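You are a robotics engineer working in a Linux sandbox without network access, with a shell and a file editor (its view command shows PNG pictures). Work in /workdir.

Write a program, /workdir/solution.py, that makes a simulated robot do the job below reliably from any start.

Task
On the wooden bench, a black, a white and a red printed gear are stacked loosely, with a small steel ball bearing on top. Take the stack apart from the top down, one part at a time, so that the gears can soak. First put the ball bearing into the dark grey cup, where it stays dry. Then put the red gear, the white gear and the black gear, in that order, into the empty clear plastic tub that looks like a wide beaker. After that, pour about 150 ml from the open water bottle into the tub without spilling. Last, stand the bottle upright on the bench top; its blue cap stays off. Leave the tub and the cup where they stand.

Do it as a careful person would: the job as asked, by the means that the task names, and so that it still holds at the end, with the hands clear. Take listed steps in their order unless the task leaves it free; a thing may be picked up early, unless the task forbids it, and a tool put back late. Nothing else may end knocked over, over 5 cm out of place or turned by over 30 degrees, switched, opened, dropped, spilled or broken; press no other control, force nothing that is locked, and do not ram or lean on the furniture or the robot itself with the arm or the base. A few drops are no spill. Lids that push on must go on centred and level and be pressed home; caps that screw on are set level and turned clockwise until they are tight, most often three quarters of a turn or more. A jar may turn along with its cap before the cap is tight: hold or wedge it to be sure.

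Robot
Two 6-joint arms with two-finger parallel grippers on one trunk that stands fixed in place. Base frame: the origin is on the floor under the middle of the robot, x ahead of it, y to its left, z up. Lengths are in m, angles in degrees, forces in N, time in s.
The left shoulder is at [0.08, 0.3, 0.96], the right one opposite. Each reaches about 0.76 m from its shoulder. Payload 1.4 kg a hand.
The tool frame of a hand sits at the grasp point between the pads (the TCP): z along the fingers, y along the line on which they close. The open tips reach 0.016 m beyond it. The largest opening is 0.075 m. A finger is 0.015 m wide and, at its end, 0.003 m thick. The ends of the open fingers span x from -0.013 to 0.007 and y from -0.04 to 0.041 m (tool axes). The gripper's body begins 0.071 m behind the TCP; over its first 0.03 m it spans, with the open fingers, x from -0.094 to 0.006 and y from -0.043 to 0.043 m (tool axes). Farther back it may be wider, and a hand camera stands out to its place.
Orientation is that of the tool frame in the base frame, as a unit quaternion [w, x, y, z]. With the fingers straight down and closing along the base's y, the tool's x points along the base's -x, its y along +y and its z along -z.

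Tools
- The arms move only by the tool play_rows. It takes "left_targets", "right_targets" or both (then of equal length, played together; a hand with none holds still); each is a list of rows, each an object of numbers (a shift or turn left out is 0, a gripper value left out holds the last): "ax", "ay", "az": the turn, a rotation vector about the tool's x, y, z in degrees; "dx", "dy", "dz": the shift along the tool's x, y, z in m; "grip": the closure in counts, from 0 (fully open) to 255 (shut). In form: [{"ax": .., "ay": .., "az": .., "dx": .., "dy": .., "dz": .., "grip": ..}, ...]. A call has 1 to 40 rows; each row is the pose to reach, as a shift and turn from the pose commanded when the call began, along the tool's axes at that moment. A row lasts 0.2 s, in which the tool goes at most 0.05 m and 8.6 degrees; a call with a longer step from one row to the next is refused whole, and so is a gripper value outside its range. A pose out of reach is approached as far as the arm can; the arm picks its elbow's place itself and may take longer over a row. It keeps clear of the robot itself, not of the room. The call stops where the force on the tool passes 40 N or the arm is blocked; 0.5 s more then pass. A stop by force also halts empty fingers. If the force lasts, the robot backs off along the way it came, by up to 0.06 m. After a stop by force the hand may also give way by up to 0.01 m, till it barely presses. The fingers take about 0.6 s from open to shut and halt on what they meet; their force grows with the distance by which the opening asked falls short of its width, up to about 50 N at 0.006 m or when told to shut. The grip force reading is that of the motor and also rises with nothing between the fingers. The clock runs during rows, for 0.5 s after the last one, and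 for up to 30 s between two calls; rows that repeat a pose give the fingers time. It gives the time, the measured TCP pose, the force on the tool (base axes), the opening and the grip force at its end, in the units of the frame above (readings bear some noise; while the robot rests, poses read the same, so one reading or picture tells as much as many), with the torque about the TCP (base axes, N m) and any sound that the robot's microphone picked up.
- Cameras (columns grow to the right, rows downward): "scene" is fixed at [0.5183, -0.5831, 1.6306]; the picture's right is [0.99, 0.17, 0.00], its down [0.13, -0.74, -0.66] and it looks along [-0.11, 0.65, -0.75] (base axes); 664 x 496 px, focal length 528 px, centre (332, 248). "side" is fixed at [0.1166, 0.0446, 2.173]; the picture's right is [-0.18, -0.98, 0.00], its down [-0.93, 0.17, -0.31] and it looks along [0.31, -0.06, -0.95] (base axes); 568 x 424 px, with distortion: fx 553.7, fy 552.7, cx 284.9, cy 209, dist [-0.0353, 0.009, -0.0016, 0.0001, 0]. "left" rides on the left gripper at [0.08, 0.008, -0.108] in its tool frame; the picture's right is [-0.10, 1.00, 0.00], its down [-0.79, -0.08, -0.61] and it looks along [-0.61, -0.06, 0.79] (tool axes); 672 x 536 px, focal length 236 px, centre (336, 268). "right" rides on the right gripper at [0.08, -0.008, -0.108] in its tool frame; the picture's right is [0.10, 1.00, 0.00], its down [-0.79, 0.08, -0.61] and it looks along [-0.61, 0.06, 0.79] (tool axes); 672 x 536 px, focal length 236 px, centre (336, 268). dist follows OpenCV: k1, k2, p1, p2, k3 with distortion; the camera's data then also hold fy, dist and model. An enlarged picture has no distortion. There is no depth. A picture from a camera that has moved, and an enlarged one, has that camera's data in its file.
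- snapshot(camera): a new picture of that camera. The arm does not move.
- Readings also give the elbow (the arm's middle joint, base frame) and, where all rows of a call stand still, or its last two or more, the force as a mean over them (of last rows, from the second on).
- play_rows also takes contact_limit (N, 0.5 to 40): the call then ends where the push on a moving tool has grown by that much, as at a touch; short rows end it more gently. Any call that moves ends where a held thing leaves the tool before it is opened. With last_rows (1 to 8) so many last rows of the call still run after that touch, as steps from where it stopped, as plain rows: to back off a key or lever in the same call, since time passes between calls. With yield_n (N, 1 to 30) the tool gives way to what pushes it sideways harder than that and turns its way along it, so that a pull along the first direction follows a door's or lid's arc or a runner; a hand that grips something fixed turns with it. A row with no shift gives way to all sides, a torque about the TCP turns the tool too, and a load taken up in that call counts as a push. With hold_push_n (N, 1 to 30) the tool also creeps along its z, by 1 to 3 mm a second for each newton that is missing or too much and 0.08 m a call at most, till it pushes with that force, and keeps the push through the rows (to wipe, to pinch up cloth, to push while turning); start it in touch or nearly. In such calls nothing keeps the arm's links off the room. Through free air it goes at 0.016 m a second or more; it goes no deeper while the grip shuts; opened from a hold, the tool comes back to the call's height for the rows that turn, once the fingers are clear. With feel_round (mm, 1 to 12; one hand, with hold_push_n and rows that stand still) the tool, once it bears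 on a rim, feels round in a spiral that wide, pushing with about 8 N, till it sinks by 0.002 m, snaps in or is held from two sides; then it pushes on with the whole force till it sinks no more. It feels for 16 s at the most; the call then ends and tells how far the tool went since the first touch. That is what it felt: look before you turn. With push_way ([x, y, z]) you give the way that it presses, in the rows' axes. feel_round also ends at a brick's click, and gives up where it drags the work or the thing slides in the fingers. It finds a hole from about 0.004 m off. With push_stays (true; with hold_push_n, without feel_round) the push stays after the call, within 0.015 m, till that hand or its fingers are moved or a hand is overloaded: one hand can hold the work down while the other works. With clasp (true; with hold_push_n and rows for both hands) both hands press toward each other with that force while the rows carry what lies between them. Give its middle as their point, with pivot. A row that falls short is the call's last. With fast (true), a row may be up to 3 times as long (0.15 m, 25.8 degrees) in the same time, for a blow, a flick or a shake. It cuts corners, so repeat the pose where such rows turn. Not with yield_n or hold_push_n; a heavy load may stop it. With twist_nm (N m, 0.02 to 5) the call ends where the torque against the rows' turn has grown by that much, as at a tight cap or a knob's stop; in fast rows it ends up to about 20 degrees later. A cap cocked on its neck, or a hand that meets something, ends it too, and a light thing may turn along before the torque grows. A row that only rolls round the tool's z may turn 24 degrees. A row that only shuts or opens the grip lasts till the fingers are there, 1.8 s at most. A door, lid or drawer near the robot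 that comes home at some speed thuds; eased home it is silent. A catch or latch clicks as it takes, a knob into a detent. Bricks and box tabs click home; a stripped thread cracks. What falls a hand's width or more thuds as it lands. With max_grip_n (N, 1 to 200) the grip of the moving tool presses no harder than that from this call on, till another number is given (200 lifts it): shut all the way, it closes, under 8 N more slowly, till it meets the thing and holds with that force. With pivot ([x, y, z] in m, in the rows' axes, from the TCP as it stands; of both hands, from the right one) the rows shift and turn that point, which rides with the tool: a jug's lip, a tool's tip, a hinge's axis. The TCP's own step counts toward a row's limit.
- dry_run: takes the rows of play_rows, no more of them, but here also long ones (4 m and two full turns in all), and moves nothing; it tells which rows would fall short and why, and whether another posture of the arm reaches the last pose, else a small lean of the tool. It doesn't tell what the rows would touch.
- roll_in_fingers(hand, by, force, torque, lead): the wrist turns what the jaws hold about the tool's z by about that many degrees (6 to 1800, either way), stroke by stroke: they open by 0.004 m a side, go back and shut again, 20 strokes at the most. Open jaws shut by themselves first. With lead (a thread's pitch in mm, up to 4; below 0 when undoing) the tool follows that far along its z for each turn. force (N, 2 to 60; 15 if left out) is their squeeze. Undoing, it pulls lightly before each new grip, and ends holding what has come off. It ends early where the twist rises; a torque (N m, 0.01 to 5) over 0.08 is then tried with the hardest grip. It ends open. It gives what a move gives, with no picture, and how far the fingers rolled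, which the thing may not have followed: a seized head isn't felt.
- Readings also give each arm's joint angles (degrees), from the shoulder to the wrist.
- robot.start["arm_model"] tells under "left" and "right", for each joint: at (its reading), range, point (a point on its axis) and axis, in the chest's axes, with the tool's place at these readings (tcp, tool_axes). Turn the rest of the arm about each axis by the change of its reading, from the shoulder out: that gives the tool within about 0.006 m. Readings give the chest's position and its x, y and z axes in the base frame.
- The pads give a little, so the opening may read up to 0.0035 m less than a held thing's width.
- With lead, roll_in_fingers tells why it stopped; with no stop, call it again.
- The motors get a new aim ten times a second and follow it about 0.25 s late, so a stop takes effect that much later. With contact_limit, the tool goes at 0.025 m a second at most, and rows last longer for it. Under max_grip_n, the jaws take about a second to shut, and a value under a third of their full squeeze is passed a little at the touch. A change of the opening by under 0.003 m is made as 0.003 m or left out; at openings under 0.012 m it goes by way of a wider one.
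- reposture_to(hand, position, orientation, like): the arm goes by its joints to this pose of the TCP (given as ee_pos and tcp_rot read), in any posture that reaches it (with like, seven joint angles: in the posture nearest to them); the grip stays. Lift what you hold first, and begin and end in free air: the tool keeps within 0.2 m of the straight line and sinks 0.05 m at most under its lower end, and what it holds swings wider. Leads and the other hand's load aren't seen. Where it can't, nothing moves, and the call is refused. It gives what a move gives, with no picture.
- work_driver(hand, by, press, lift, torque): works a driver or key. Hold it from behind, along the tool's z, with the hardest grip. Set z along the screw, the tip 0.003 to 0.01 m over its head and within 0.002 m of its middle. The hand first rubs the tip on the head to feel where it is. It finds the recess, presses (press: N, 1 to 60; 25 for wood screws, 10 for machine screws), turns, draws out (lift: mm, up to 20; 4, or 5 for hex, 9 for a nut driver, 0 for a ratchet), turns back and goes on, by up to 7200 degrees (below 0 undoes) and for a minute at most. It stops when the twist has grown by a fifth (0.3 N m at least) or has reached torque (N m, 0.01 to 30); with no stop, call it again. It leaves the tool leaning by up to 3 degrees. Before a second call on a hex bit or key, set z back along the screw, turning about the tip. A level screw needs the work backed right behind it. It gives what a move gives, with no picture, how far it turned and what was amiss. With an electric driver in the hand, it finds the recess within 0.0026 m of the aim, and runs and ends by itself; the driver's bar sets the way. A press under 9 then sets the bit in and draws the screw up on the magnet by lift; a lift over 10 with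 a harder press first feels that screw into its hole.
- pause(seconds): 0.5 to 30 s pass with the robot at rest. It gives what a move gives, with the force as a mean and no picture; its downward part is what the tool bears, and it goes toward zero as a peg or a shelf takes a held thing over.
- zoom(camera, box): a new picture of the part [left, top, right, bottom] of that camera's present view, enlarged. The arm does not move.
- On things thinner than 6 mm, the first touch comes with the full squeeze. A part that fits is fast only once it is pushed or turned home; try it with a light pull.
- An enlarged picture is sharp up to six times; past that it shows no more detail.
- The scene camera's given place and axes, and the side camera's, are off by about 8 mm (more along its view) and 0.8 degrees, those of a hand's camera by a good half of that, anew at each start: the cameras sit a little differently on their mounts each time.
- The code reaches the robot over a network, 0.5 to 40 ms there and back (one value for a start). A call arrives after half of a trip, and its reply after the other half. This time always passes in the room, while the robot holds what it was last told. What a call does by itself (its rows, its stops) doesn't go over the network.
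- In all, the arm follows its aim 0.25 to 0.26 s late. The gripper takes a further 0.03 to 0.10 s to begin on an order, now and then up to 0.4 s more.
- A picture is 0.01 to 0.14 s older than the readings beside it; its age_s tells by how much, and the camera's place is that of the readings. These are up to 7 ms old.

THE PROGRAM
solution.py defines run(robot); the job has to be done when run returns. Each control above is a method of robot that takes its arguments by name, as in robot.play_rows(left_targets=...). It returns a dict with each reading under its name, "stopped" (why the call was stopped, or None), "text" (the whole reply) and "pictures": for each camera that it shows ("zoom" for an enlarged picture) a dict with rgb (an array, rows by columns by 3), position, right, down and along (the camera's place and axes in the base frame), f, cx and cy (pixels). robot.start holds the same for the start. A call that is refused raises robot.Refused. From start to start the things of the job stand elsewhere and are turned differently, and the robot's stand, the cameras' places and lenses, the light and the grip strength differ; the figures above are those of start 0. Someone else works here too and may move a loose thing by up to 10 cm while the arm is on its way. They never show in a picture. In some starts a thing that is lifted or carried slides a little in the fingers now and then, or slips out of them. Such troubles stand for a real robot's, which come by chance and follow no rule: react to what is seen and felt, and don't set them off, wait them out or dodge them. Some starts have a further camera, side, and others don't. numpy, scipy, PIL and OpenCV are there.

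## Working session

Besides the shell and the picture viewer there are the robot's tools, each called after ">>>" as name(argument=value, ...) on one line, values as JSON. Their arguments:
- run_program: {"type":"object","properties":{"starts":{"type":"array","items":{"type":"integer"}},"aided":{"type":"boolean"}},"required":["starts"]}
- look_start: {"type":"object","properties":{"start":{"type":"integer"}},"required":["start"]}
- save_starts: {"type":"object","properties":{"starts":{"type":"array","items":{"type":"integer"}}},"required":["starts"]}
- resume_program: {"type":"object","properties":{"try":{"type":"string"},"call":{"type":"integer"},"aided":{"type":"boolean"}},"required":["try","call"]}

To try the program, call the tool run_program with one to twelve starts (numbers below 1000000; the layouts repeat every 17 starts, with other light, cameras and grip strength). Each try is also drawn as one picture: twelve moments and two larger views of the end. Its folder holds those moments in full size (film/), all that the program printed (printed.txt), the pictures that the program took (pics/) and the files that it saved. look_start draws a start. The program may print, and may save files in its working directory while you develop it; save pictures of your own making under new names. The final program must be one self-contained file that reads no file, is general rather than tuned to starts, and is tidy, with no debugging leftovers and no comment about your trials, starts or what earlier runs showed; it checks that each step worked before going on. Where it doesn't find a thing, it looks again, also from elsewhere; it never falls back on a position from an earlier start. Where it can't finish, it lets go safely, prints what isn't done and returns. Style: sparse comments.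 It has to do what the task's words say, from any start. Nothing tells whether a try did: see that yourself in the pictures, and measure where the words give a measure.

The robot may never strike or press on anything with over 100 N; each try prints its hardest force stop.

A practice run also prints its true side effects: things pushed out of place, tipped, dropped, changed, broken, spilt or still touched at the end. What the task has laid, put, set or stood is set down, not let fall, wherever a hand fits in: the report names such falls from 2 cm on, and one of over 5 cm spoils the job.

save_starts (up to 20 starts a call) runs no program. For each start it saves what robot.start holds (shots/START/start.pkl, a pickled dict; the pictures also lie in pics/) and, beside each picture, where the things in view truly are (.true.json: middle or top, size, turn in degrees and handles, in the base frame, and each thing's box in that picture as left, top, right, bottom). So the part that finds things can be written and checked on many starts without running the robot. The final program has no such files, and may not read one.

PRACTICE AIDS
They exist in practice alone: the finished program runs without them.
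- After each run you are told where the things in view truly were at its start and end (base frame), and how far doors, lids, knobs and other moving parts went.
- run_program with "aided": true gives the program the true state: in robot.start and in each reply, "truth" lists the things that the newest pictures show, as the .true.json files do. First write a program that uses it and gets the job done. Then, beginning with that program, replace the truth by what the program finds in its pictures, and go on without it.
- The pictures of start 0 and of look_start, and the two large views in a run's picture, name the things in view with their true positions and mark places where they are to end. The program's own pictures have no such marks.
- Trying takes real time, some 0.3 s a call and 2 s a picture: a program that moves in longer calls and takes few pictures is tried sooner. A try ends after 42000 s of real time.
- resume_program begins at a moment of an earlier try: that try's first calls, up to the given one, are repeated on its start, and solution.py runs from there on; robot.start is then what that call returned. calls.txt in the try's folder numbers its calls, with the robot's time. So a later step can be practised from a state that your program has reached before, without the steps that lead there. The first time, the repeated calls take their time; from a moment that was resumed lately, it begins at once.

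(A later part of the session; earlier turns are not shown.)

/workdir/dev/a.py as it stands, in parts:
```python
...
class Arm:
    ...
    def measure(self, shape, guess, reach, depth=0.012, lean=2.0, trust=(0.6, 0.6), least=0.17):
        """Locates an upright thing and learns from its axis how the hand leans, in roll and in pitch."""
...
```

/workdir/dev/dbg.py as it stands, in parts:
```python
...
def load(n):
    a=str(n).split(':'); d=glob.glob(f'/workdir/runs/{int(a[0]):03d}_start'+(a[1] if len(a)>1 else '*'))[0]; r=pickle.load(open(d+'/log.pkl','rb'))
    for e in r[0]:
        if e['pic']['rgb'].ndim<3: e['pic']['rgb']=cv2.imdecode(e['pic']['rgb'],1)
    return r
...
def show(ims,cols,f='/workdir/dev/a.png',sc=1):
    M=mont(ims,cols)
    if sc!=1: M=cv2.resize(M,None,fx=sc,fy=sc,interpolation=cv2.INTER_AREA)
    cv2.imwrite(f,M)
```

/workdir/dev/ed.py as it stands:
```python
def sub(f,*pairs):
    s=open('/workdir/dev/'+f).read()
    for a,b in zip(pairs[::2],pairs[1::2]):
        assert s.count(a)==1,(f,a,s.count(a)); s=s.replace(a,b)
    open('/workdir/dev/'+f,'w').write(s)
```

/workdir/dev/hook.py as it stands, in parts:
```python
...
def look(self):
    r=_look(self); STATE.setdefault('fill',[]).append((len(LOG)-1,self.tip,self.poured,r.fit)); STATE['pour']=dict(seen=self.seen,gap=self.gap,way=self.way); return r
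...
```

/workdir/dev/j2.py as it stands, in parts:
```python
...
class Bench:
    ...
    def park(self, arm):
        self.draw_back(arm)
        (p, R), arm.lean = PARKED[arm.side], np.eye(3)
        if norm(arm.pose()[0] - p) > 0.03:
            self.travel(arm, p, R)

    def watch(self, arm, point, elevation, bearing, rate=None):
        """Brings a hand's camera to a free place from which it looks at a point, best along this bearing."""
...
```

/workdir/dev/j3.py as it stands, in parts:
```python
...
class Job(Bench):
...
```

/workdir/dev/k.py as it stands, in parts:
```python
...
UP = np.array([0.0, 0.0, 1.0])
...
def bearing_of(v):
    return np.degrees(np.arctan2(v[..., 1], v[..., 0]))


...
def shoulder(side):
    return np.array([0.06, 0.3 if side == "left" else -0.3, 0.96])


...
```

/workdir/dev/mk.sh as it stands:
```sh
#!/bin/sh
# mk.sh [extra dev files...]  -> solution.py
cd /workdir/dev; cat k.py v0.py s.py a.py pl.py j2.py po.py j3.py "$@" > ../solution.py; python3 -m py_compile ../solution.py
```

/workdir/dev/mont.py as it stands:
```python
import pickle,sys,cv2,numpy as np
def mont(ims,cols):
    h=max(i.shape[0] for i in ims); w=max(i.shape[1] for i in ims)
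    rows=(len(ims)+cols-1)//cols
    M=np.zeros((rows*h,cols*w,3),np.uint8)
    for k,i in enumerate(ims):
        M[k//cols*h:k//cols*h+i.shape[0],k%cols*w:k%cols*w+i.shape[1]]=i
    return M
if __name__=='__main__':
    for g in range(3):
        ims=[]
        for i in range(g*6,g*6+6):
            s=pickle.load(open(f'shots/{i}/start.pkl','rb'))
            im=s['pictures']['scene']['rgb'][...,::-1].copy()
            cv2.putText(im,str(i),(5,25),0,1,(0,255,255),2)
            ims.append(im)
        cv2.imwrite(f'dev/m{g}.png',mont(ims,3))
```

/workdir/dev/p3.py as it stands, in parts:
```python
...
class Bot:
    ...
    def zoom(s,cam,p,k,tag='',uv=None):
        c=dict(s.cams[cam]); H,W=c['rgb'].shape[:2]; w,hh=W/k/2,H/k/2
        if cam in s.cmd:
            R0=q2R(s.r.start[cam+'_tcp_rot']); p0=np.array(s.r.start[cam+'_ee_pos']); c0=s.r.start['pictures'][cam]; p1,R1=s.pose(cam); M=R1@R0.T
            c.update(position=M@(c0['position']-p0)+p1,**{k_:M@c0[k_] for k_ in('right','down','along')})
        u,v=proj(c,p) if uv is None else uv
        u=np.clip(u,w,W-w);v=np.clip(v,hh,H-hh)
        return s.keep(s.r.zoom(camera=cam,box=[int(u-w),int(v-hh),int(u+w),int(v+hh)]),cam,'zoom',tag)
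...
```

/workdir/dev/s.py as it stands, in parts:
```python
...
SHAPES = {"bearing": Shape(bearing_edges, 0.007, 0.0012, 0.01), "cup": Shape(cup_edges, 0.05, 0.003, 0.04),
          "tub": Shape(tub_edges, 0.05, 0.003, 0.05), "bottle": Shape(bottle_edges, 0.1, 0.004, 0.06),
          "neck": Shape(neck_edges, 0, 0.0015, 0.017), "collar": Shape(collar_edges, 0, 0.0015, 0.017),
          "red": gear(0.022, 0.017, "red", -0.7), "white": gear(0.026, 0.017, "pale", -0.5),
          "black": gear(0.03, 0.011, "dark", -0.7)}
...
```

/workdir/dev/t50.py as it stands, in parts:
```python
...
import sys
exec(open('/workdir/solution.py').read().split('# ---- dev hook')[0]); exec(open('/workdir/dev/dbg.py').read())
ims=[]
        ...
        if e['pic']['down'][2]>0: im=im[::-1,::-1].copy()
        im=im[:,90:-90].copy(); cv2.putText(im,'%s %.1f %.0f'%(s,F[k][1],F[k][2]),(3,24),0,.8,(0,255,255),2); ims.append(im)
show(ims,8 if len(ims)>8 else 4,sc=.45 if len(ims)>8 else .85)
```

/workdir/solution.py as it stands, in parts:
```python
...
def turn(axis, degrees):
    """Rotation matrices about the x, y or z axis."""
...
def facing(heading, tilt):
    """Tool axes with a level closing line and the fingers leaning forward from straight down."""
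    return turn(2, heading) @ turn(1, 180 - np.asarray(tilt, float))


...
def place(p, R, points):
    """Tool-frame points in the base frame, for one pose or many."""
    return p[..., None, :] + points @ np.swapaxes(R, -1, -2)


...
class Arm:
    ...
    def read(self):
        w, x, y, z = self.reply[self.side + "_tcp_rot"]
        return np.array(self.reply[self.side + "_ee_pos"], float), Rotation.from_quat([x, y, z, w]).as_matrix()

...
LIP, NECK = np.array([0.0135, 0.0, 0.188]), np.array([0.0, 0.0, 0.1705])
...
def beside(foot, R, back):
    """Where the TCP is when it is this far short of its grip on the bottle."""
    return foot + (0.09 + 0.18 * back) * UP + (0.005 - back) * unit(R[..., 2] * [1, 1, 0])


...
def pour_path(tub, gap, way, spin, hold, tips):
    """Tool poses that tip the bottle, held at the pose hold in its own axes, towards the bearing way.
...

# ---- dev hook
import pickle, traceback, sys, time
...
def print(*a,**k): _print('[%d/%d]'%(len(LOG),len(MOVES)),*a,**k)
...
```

View /workdir/dev/b.png

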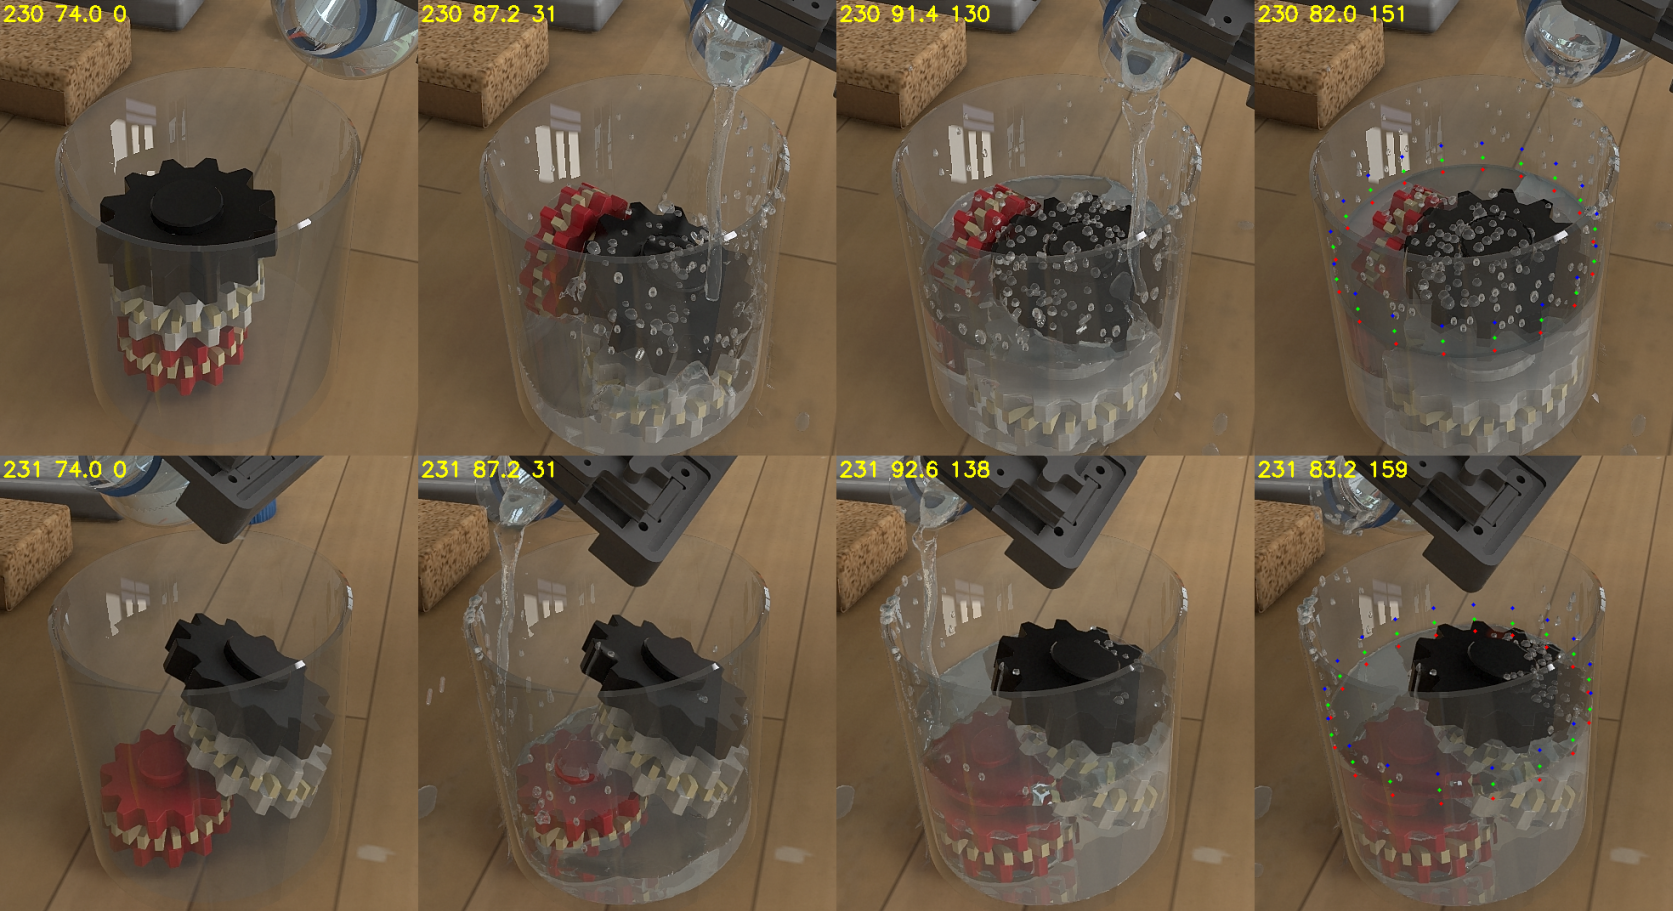

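View /workdir/dev/a.png

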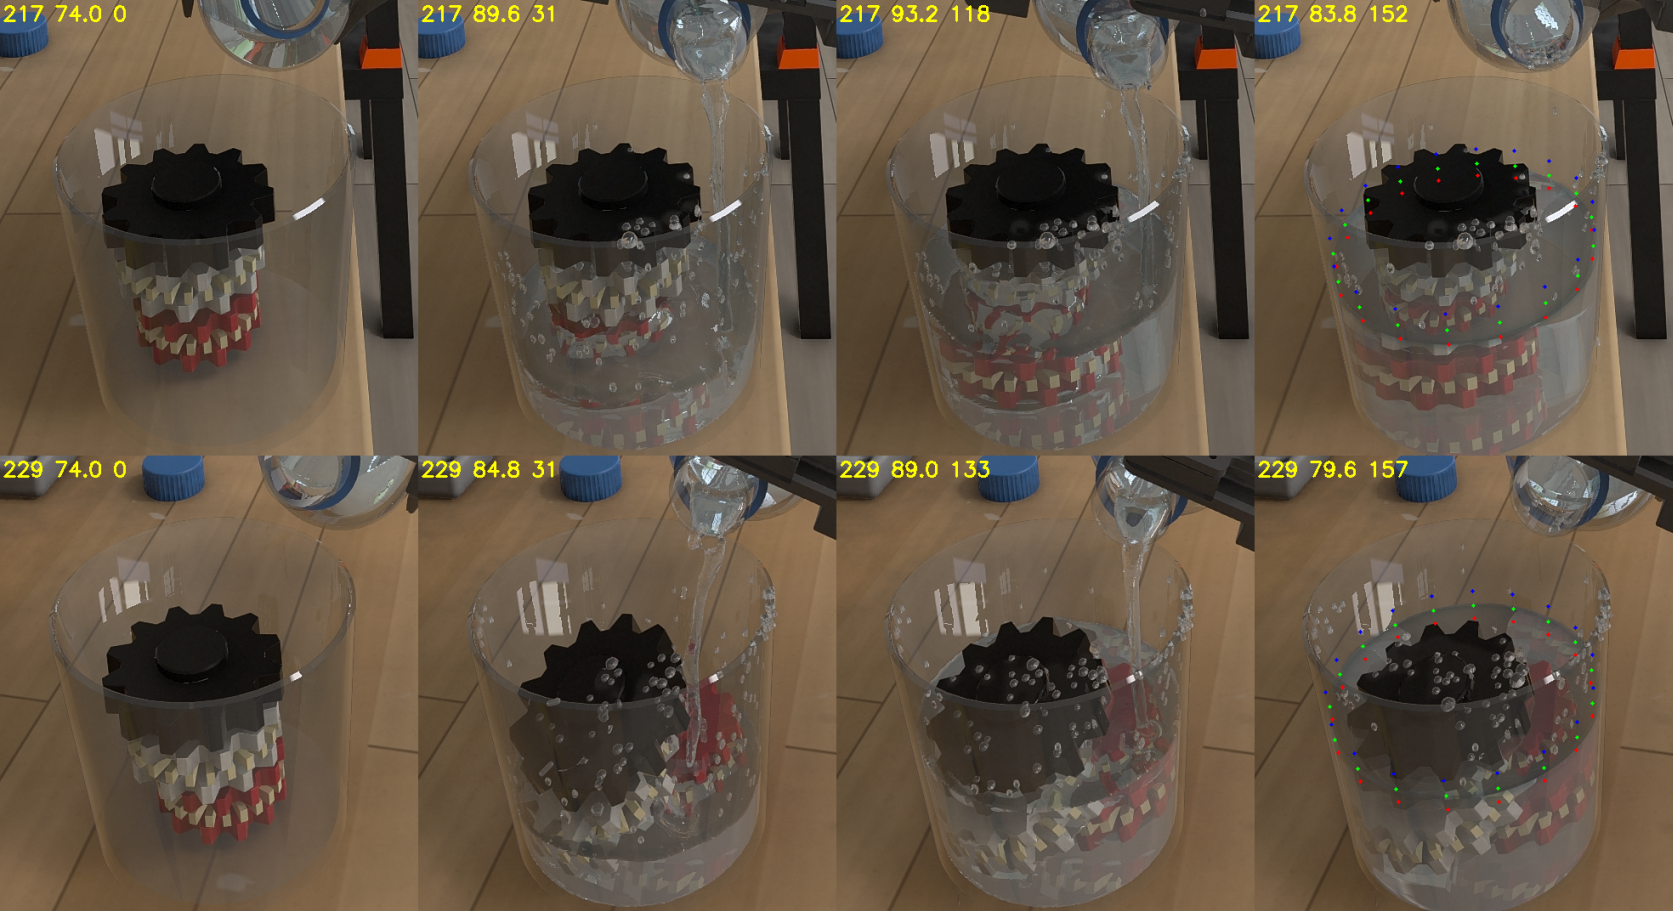

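```bash
cd /workdir/dev; cat > t51.py <<'E'
# t51.py run start... -> frames round the onset
import sys
exec(open('/workdir/solution.py').read().split('# ---- dev hook')[0]); exec(open('/workdir/dev/dbg.py').read())
ims=[]
for s in sys.argv[2:]:
    L,M,S=load(sys.argv[1]+':'+s); F=S.get('fill')
    k0=[k for k,f in enumerate(F) if f[2]>0][0]
    print(s,{k:np.round(v,3) for k,v in S['pour'].items()})
    for k in range(k0-3,k0+2):
        e=L[F[k][0]]; im=np.clip(255*(e['pic']['rgb'][...,::-1]/255.)**.8,0,255).astype(np.uint8).copy()
        if e['pic']['down'][2]>0: im=im[::-1,::-1].copy()
        im=im[:,90:-90].copy(); cv2.putText(im,'%s %.1f %.0f'%(s,F[k][1],F[k][2]),(3,24),0,.8,(0,255,255),2); ims.append(im)
show(ims,5,sc=.66)
E
python3 t51.py 29 230 229 231 217
```

```text
230 {'seen': array([ 0.53 , -0.098,  0.851]), 'gap': np.float64(-153.495), 'way': np.int64(90)}
229 {'seen': array([ 0.513, -0.167,  0.847]), 'gap': np.float64(-176.556), 'way': np.int64(90)}
231 {'seen': array([ 0.552, -0.104,  0.855]), 'gap': np.float64(22.958), 'way': np.int64(90)}
217 {'seen': array([ 0.504, -0.086,  0.864]), 'gap': np.float64(135.705), 'way': np.int64(100)}
```

View /workdir/dev/a.png

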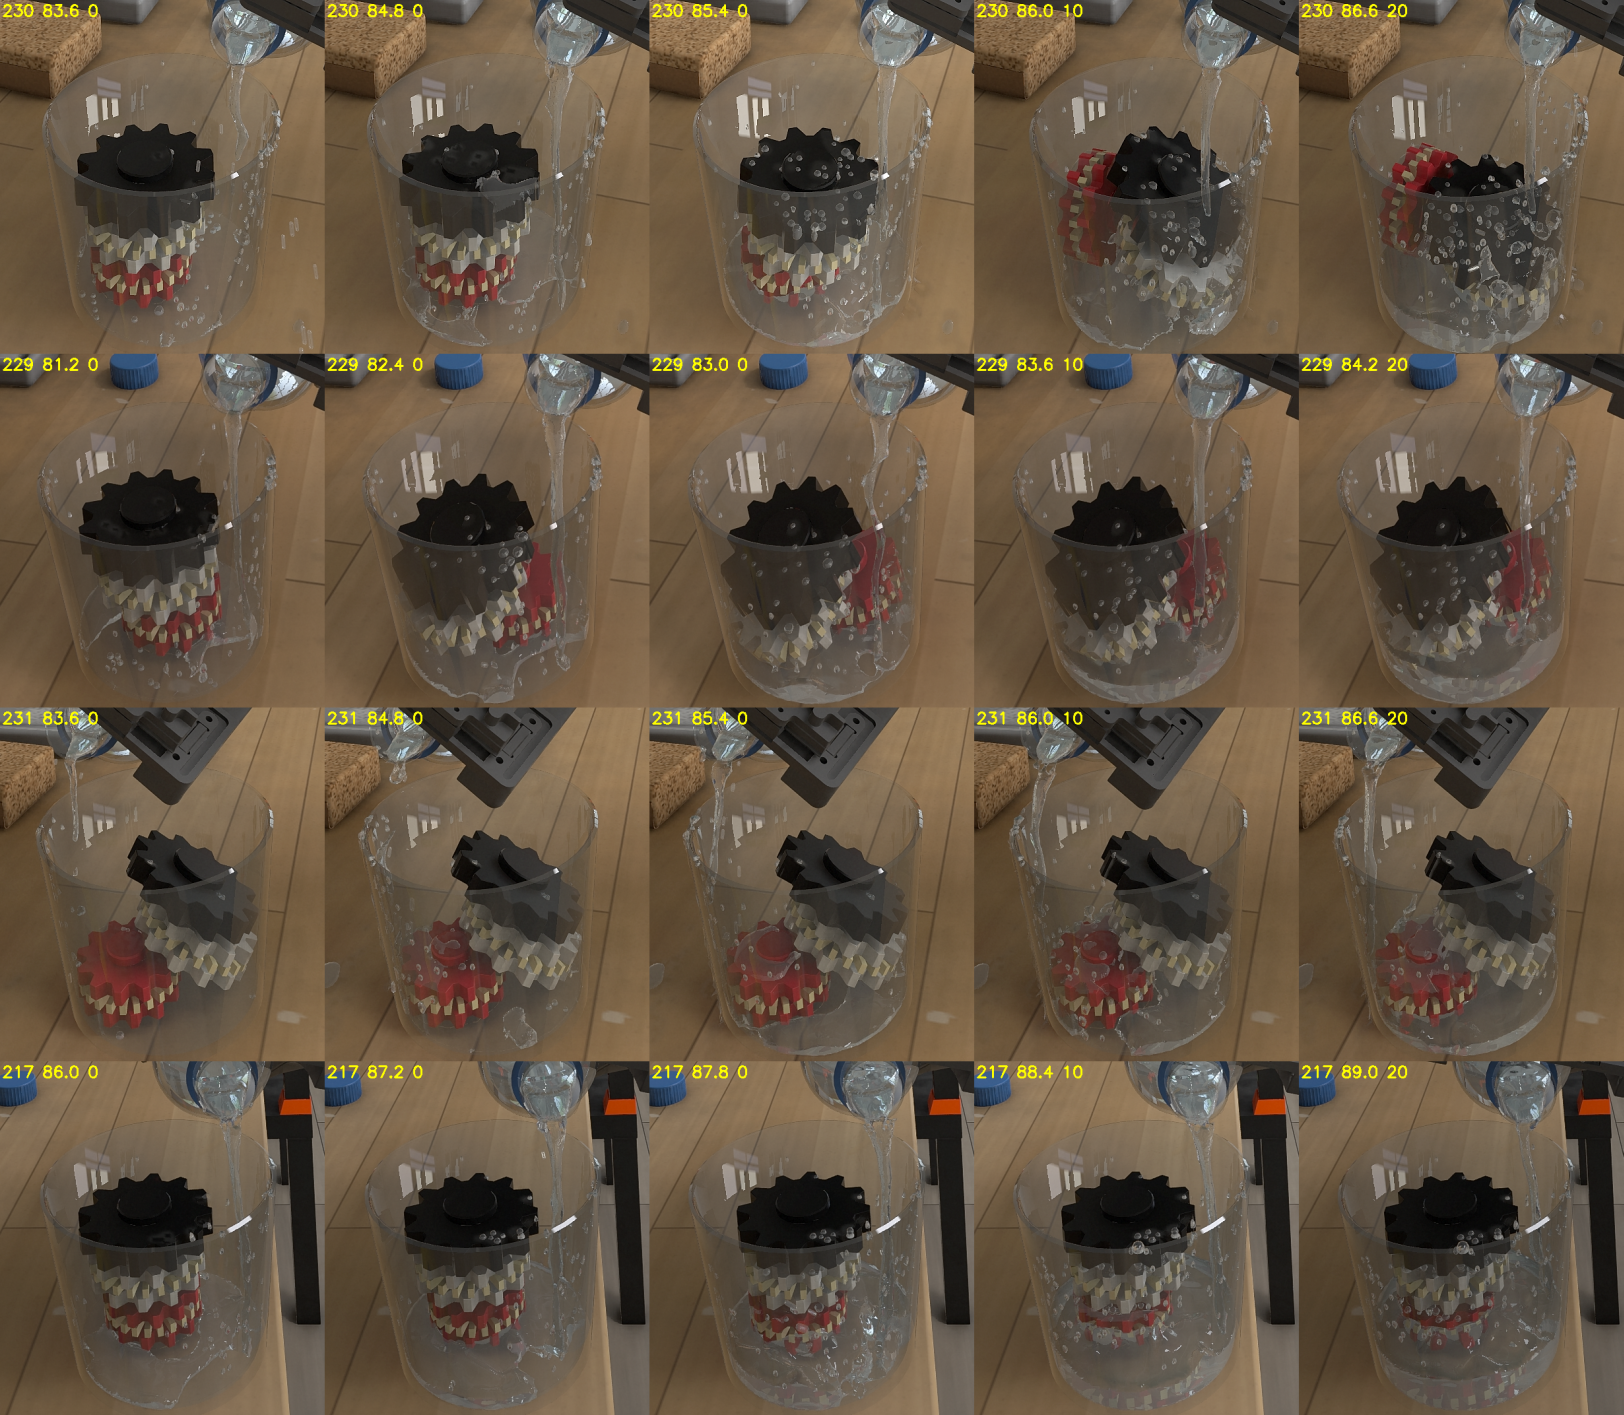

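```bash
cd /workdir/dev; ls ../runs | grep -E '^01[1-8]|^02[56]'; cat > t52.py <<'E'
# t52.py run:start... -> last film picture round the tub
import sys,glob,cv2,numpy as np
from mont import mont
ims=[]
for a in sys.argv[1:]:
    r,s=a.split(':'); d=glob.glob('/workdir/runs/%03d_start%s'%(int(r),s))[0]
    f=sorted(glob.glob(d+'/film/*.png'))[-1]; im=cv2.imread(f); print(a,f,im.shape, len(glob.glob(d+'/pics/*')))
E
python3 t52.py 29:230 29:231; ls ../runs/029_start230/pics | tail -8; ls ../runs/014*/pics | tail -5;  ls ../runs/015*/pics | tail -5; for d in ../runs/014* ../runs/015*; do echo $d; tail -3 $d/printed.txt; done
```

```text
011_start1
012_start4
013_start0
013_start13
014_start20
014_start22
015_start23
015_start31
016_start34
016_start42
016_start48
016_start49
017_start51
017_start55
017_start56
017_start57
017_start63
017_start65
018_start51
018_start55
018_start57
025_start101
025_start68
025_start72
025_start82
025_start86
025_start98
026_start101
026_start72
026_start86
026_start98
29:230 /workdir/runs/029_start230/film/11_389s.png (400, 640, 3) 198
29:231 /workdir/runs/029_start231/film/11_449s.png (400, 640, 3) 206
291_zoom.json
291_zoom.png
293_zoom.json
293_zoom.png
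295_zoom.json
295_zoom.png
309_zoom.json
309_zoom.png
229_zoom.png
230_zoom.json
230_zoom.png
231_zoom.json
231_zoom.png
299_zoom.png
300_zoom.json
300_zoom.png
301_zoom.json
301_zoom.png
../runs/014_start20
[67/118] aim 58 tub 0.32 [-0.  -0.5 -0.3] neck 0.26 [-0.3 -1.8  0.5]
[69/119] aim 64 tub 0.33 [-0.2  0.8  0.5] neck 0.25 [ 0.3 -1.6 -0.7]
[73/129] cpu 18 clock 223
../runs/014_start22
[63/122] aim 58 tub 0.31 [ 0.2 -0.3 -0.4] neck 0.25 [-0.8 -2.   0.5]
[65/123] aim 64 tub 0.30 [ 0.1 -0.7 -0.3] neck 0.25 [0.1 4.7 1.4]
[69/133] cpu 18 clock 226
../runs/015_start23
[61/116] aim 52 neck 0.32 [-0.8 -7.3  5.8] [6.3 0.3 1. ] 44
[62/117] aim 66 neck 0.26 [0.3 1.8 1.7] [ 2.1  0.6 -0.5] 61
[82/143] cpu 19 clock 248
../runs/015_start31
[70/141] aim 52 neck 0.17 [ 3.  -8.2  1.1] [ 2.4 -0.1  0.2] 50
[71/142] aim 66 neck 0.10 [-4.7 10.4  3.7] [-1.5 -0.1  0.1] 66
[95/169] cpu 23 clock 294
```

```bash
cd /workdir/dev; python3 - <<'E'
import glob,cv2,json,numpy as np
from mont import mont
ims=[]
for d in ['015_start23','015_start31','026_start72','026_start86','026_start98','026_start101','029_start230','029_start231']:
    fs=sorted(glob.glob('/workdir/runs/'+d+'/pics/*zoom.png'))
    f=fs[-2] if d[:3]!='015' else fs[-4]
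    im=cv2.imread(f); im=cv2.resize(im,(672,536))[::-1,::-1].copy(); im=(255*(im/255.)**.75).astype(np.uint8); cv2.putText(im,d+' '+f.split('/')[-1],(3,24),0,.8,(0,255,255),2); ims.append(im)
cv2.imwrite('a.png',cv2.resize(mont(ims,4),None,fx=.65,fy=.65,interpolation=cv2.INTER_AREA))
E
```

```text
(no output)
```

View /workdir/dev/a.png

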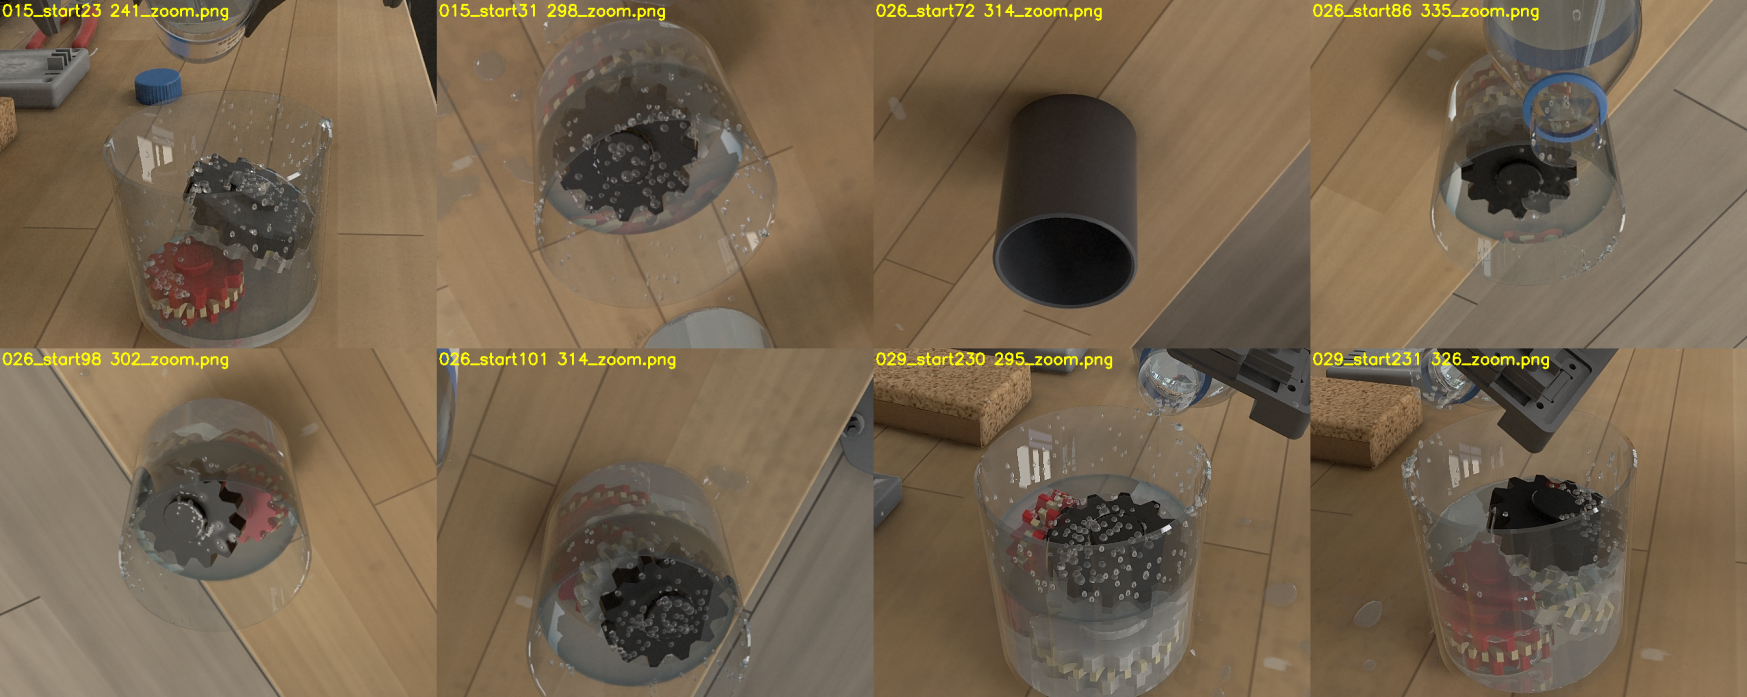

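```bash
cd /workdir/dev; grep -n "lip = \|side = " ../runs/026_start72/solution.py pl.py; cat t8.py | head -14; python3 t51.py 26 72 86 98 101 2>&1 | tail -3
```

```text
../runs/026_start72/solution.py:644:    side = (gap - np.asarray(way) + 180) % 360 - 180
../runs/026_start72/solution.py:645:    lip = 0.031 * turn(2, side + np.clip(90 * np.sign(side) - side, -45, 45))[..., None, :, 0] - [0.012, 0, 0]
../runs/026_start72/solution.py:880:        inside = np.array([ring(r, z, n=60)[0] for r, z in zip(*choices((0.01, 0.02, 0.03), (0.01, 0.025, 0.04, 0.05)))])
../runs/026_start72/solution.py:896:            wall, inside = self.look()
../runs/026_start72/solution.py:914:                wall, inside = self.look()
../runs/026_start72/solution.py:1029:        inside = [name for name in PARTS if self.done.get(name) == vessel]
pl.py:43:    side = (gap - np.asarray(way) + 180) % 360 - 180
pl.py:44:    lip = [0.026, 0.035, 0] * turn(2, side + np.clip(90 * np.sign(side) - side, -45, 45))[..., None, :, 0] - [0.004, 0, 0]
for f in('k','v0','s','dbg'): exec(open(f'/workdir/dev/{f}.py').read())
def unwrap(v,foot,axes,rad,a0,a1,z0,z1,s=4000,n=200):
    to=(v.eye-foot)@axes; R=axes@turn(2,bearing_of(to))
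    a,z=np.meshgrid(np.radians(np.linspace(a0,a1,n)),np.arange(z1,z0,-1/s)); r=rad(z)
    P=np.stack([r*np.cos(a),r*np.sin(a),z],-1)@R.T+foot
    im=cv2.remap(v.rgb[...,::-1],(v.pixel(P)-.5).astype(np.float32),None,cv2.INTER_CUBIC); im=np.clip(im*1.7,0,255).astype(np.uint8)
    for t in np.arange(0,.2,.01):
        y=int(round((z1-t)*s)); cv2.line(im,(0,y),(8,y),(0,255,0)); cv2.line(im,(n//2-3,y),(n//2+3,y),(0,255,0)); cv2.putText(im,'%d'%round(t*1000),(9,y+4),0,.35,(0,255,255))
    return im
if __name__=='__main__':
  ims=[]
  rt=lambda z:.0384+(z-.003)*(.0462-.0384)/.072
  L=load(12)[0]; e=L[6]; v=View(e['pic']); f,A,s=locate(v,SHAPES['tub'],truefoot(e,'clear soak tub'),reach=.03,lean=2); print(f,leanof(A),s)
  f,A,s=locate(View(L[7]['pic']),SHAPES['tub'],f,reach=.01,lean=2); print(f,leanof(A),s)
86 {'seen': array([ 0.437, -0.052,  0.866]), 'gap': np.float64(137.79), 'way': np.int64(100), 'onset': np.float64(90.8)}
98 {'seen': array([ 0.501, -0.086,  0.858]), 'gap': np.float64(120.469), 'way': np.int64(80), 'onset': np.float64(87.2)}
101 {'seen': array([ 0.513, -0.141,  0.856]), 'gap': np.float64(-170.153), 'way': np.int64(90), 'onset': np.float64(84.8)}
```

```bash
cd /workdir/dev; cat > t53.py <<'E'
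exec(open('/workdir/solution.py').read().split('# ---- dev hook')[0])
np.set_printoptions(precision=0,suppress=True,linewidth=200)
tips=[74,78,82,86,90,94]
for tilt in (62,68,74):
  R0=facing(0,tilt); hold=(beside(0,R0,0),R0)
  for spin in (-60,-40,-20,0,20):
   out=[]
   for gap in (180,0,135):
    # right arm: way 90, hand heading = way-90+spin
    p,R=pour_path(np.zeros(3),gap,np.array(90.),np.array(float(spin)),hold,tips)
    lip=place(p,R,((LIP@turn(2,spin))[None]-hold[0])@hold[1])[:,0]
    out.append(lip[:,2]*1000)
   print(tilt,spin,*out)
E
python3 t53.py; python3 - <<'E'
exec(open('/workdir/solution.py').read().split('# ---- dev hook')[0]); exec(open('/workdir/dev/dbg.py').read())
np.set_printoptions(precision=0,suppress=True,linewidth=200)
for s in (230,231,229,217):
    L,M,S=load('29:%d'%s); F=S['fill']
    e=L[F[10][0]]; r=e['read']; w,x,y,z=r['right_tcp_rot']; R=Rotation.from_quat([x,y,z,w]).as_matrix()
    print(s,np.array(r['right_ee_pos'])*1000,R[:,2]*100,R[:,1]*100,np.array(r['right_joint angles']), [ (f[0],round(f[4],2)) for e in L if e['tag'].startswith('aim') for f in e['fits']])
E
```

```text
62 -60 [106. 107. 109. 110. 111. 112.] [121. 117. 116. 117. 118. 119.] [106. 107. 109. 110. 111. 112.]
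62 -40 [105.  99.  96.  92.  89.  88.] [113. 109. 105. 106. 107. 107.] [105.  99.  96.  92.  89.  88.]
62 -20 [105.  99.  96.  92.  89.  87.] [105.  99.  96.  92.  91.  92.] [105.  99.  96.  92.  89.  87.]
62 0 [105.  99.  96.  92.  89.  87.] [105.  99.  96.  92.  89.  87.] [105.  99.  96.  92.  89.  87.]
62 20 [105.  99.  96.  92.  91.  92.] [105.  99.  96.  92.  89.  87.] [105.  99.  96.  92.  91.  92.]
68 -60 [105.  99.  96.  95.  96.  97.] [119. 115. 112. 112. 113. 113.] [105.  99.  96.  95.  96.  97.]
68 -40 [105.  99.  96.  92.  89.  87.] [109. 105. 102.  98.  98.  99.] [105.  99.  96.  92.  89.  87.]
68 -20 [105.  99.  96.  92.  89.  87.] [105.  99.  96.  92.  89.  87.] [105.  99.  96.  92.  89.  87.]
68 0 [105.  99.  96.  92.  89.  87.] [105.  99.  96.  92.  89.  87.] [105.  99.  96.  92.  89.  87.]
68 20 [105.  99.  96.  92.  89.  87.] [105.  99.  96.  92.  89.  87.] [105.  99.  96.  92.  89.  87.]
74 -60 [105.  99.  96.  92.  89.  87.] [116. 113. 109. 106. 107. 107.] [105.  99.  96.  92.  89.  87.]
74 -40 [105.  99.  96.  92.  89.  87.] [105. 101.  97.  94.  90.  90.] [105.  99.  96.  92.  89.  87.]
74 -20 [105.  99.  96.  92.  89.  87.] [105.  99.  96.  92.  89.  87.] [105.  99.  96.  92.  89.  87.]
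74 0 [105.  99.  96.  92.  89.  87.] [105.  99.  96.  92.  89.  87.] [105.  99.  96.  92.  89.  87.]
74 20 [105.  99.  96.  92.  89.  87.] [105.  99.  96.  92.  89.  87.] [105.  99.  96.  92.  89.  87.]
230 [ 498. -198.  946.] [ 35. -24. -91.] [-92.   7. -38.] [ 26.  32.   0.  77.  58. 111. -60.] [('neck', 0.21), ('neck', 0.25), ('collar', 0.3)]
231 [ 594. -205.  941.] [ 53. -27. -80.] [-81.  12. -58.] [ 22.  45.   0.  61.  48. 117. -62.] [('neck', 0.2), ('neck', 0.21), ('collar', 0.17)]
229 [ 483. -273.  946.] [ 37. -28. -89.] [-92.   1. -39.] [ 17.  21.   0.  94.  47. 112. -72.] [('neck', 0.26), ('neck', 0.28), ('collar', 0.3)]
217 [ 483. -179.  947.] [ 29. -23. -93.] [-96. -10. -27.] [ 28.  33.   0.  76.  63. 110. -67.] [('neck', 0.38), ('neck', 0.31), ('collar', 0.33)]
```

```bash
cd /workdir/dev; PYTHONPATH=. python3 -c "
from ed import sub
sub('pl.py','lip = [0.026, 0.035, 0] *','lip = [0.026, 0.0315, 0] *','- [0.004, 0, 0]','- [0.006, 0, 0]')
sub('hook.py',\"'dev_false',\",\"'dev_false','dev_spill','dev_level',\")
"
cat > meas.py <<'E'


# ---- dev measures
_water,_check=Job.water,Job.check_bottle
def dev_spill(self):
    if not hasattr(self,'spill_at'): self.spill_at=self.at['tub'].copy()
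    self.scene.look(self.spill_at+.02*UP,.14)
def dev_level(self):
    arm=self.arms[1]; b=self.at['bottle']
    self.watch(arm,b+.1*UP,60,bearing_of(b-shoulder('right')))
    arm.measure(SHAPES['bottle'],b+arm.offset,.04,.03,3.5,(1,1),.1); self.park(arm)
def water(self):
    dev_spill(self); _water(self)
def check(self):
    _check(self); dev_spill(self)
    try: dev_level(self)
    except Trouble as t: print('dev',t)
Job.water,Job.check_bottle=water,check
E
./mk.sh meas.py hook.py
```

```text
(no output)
```

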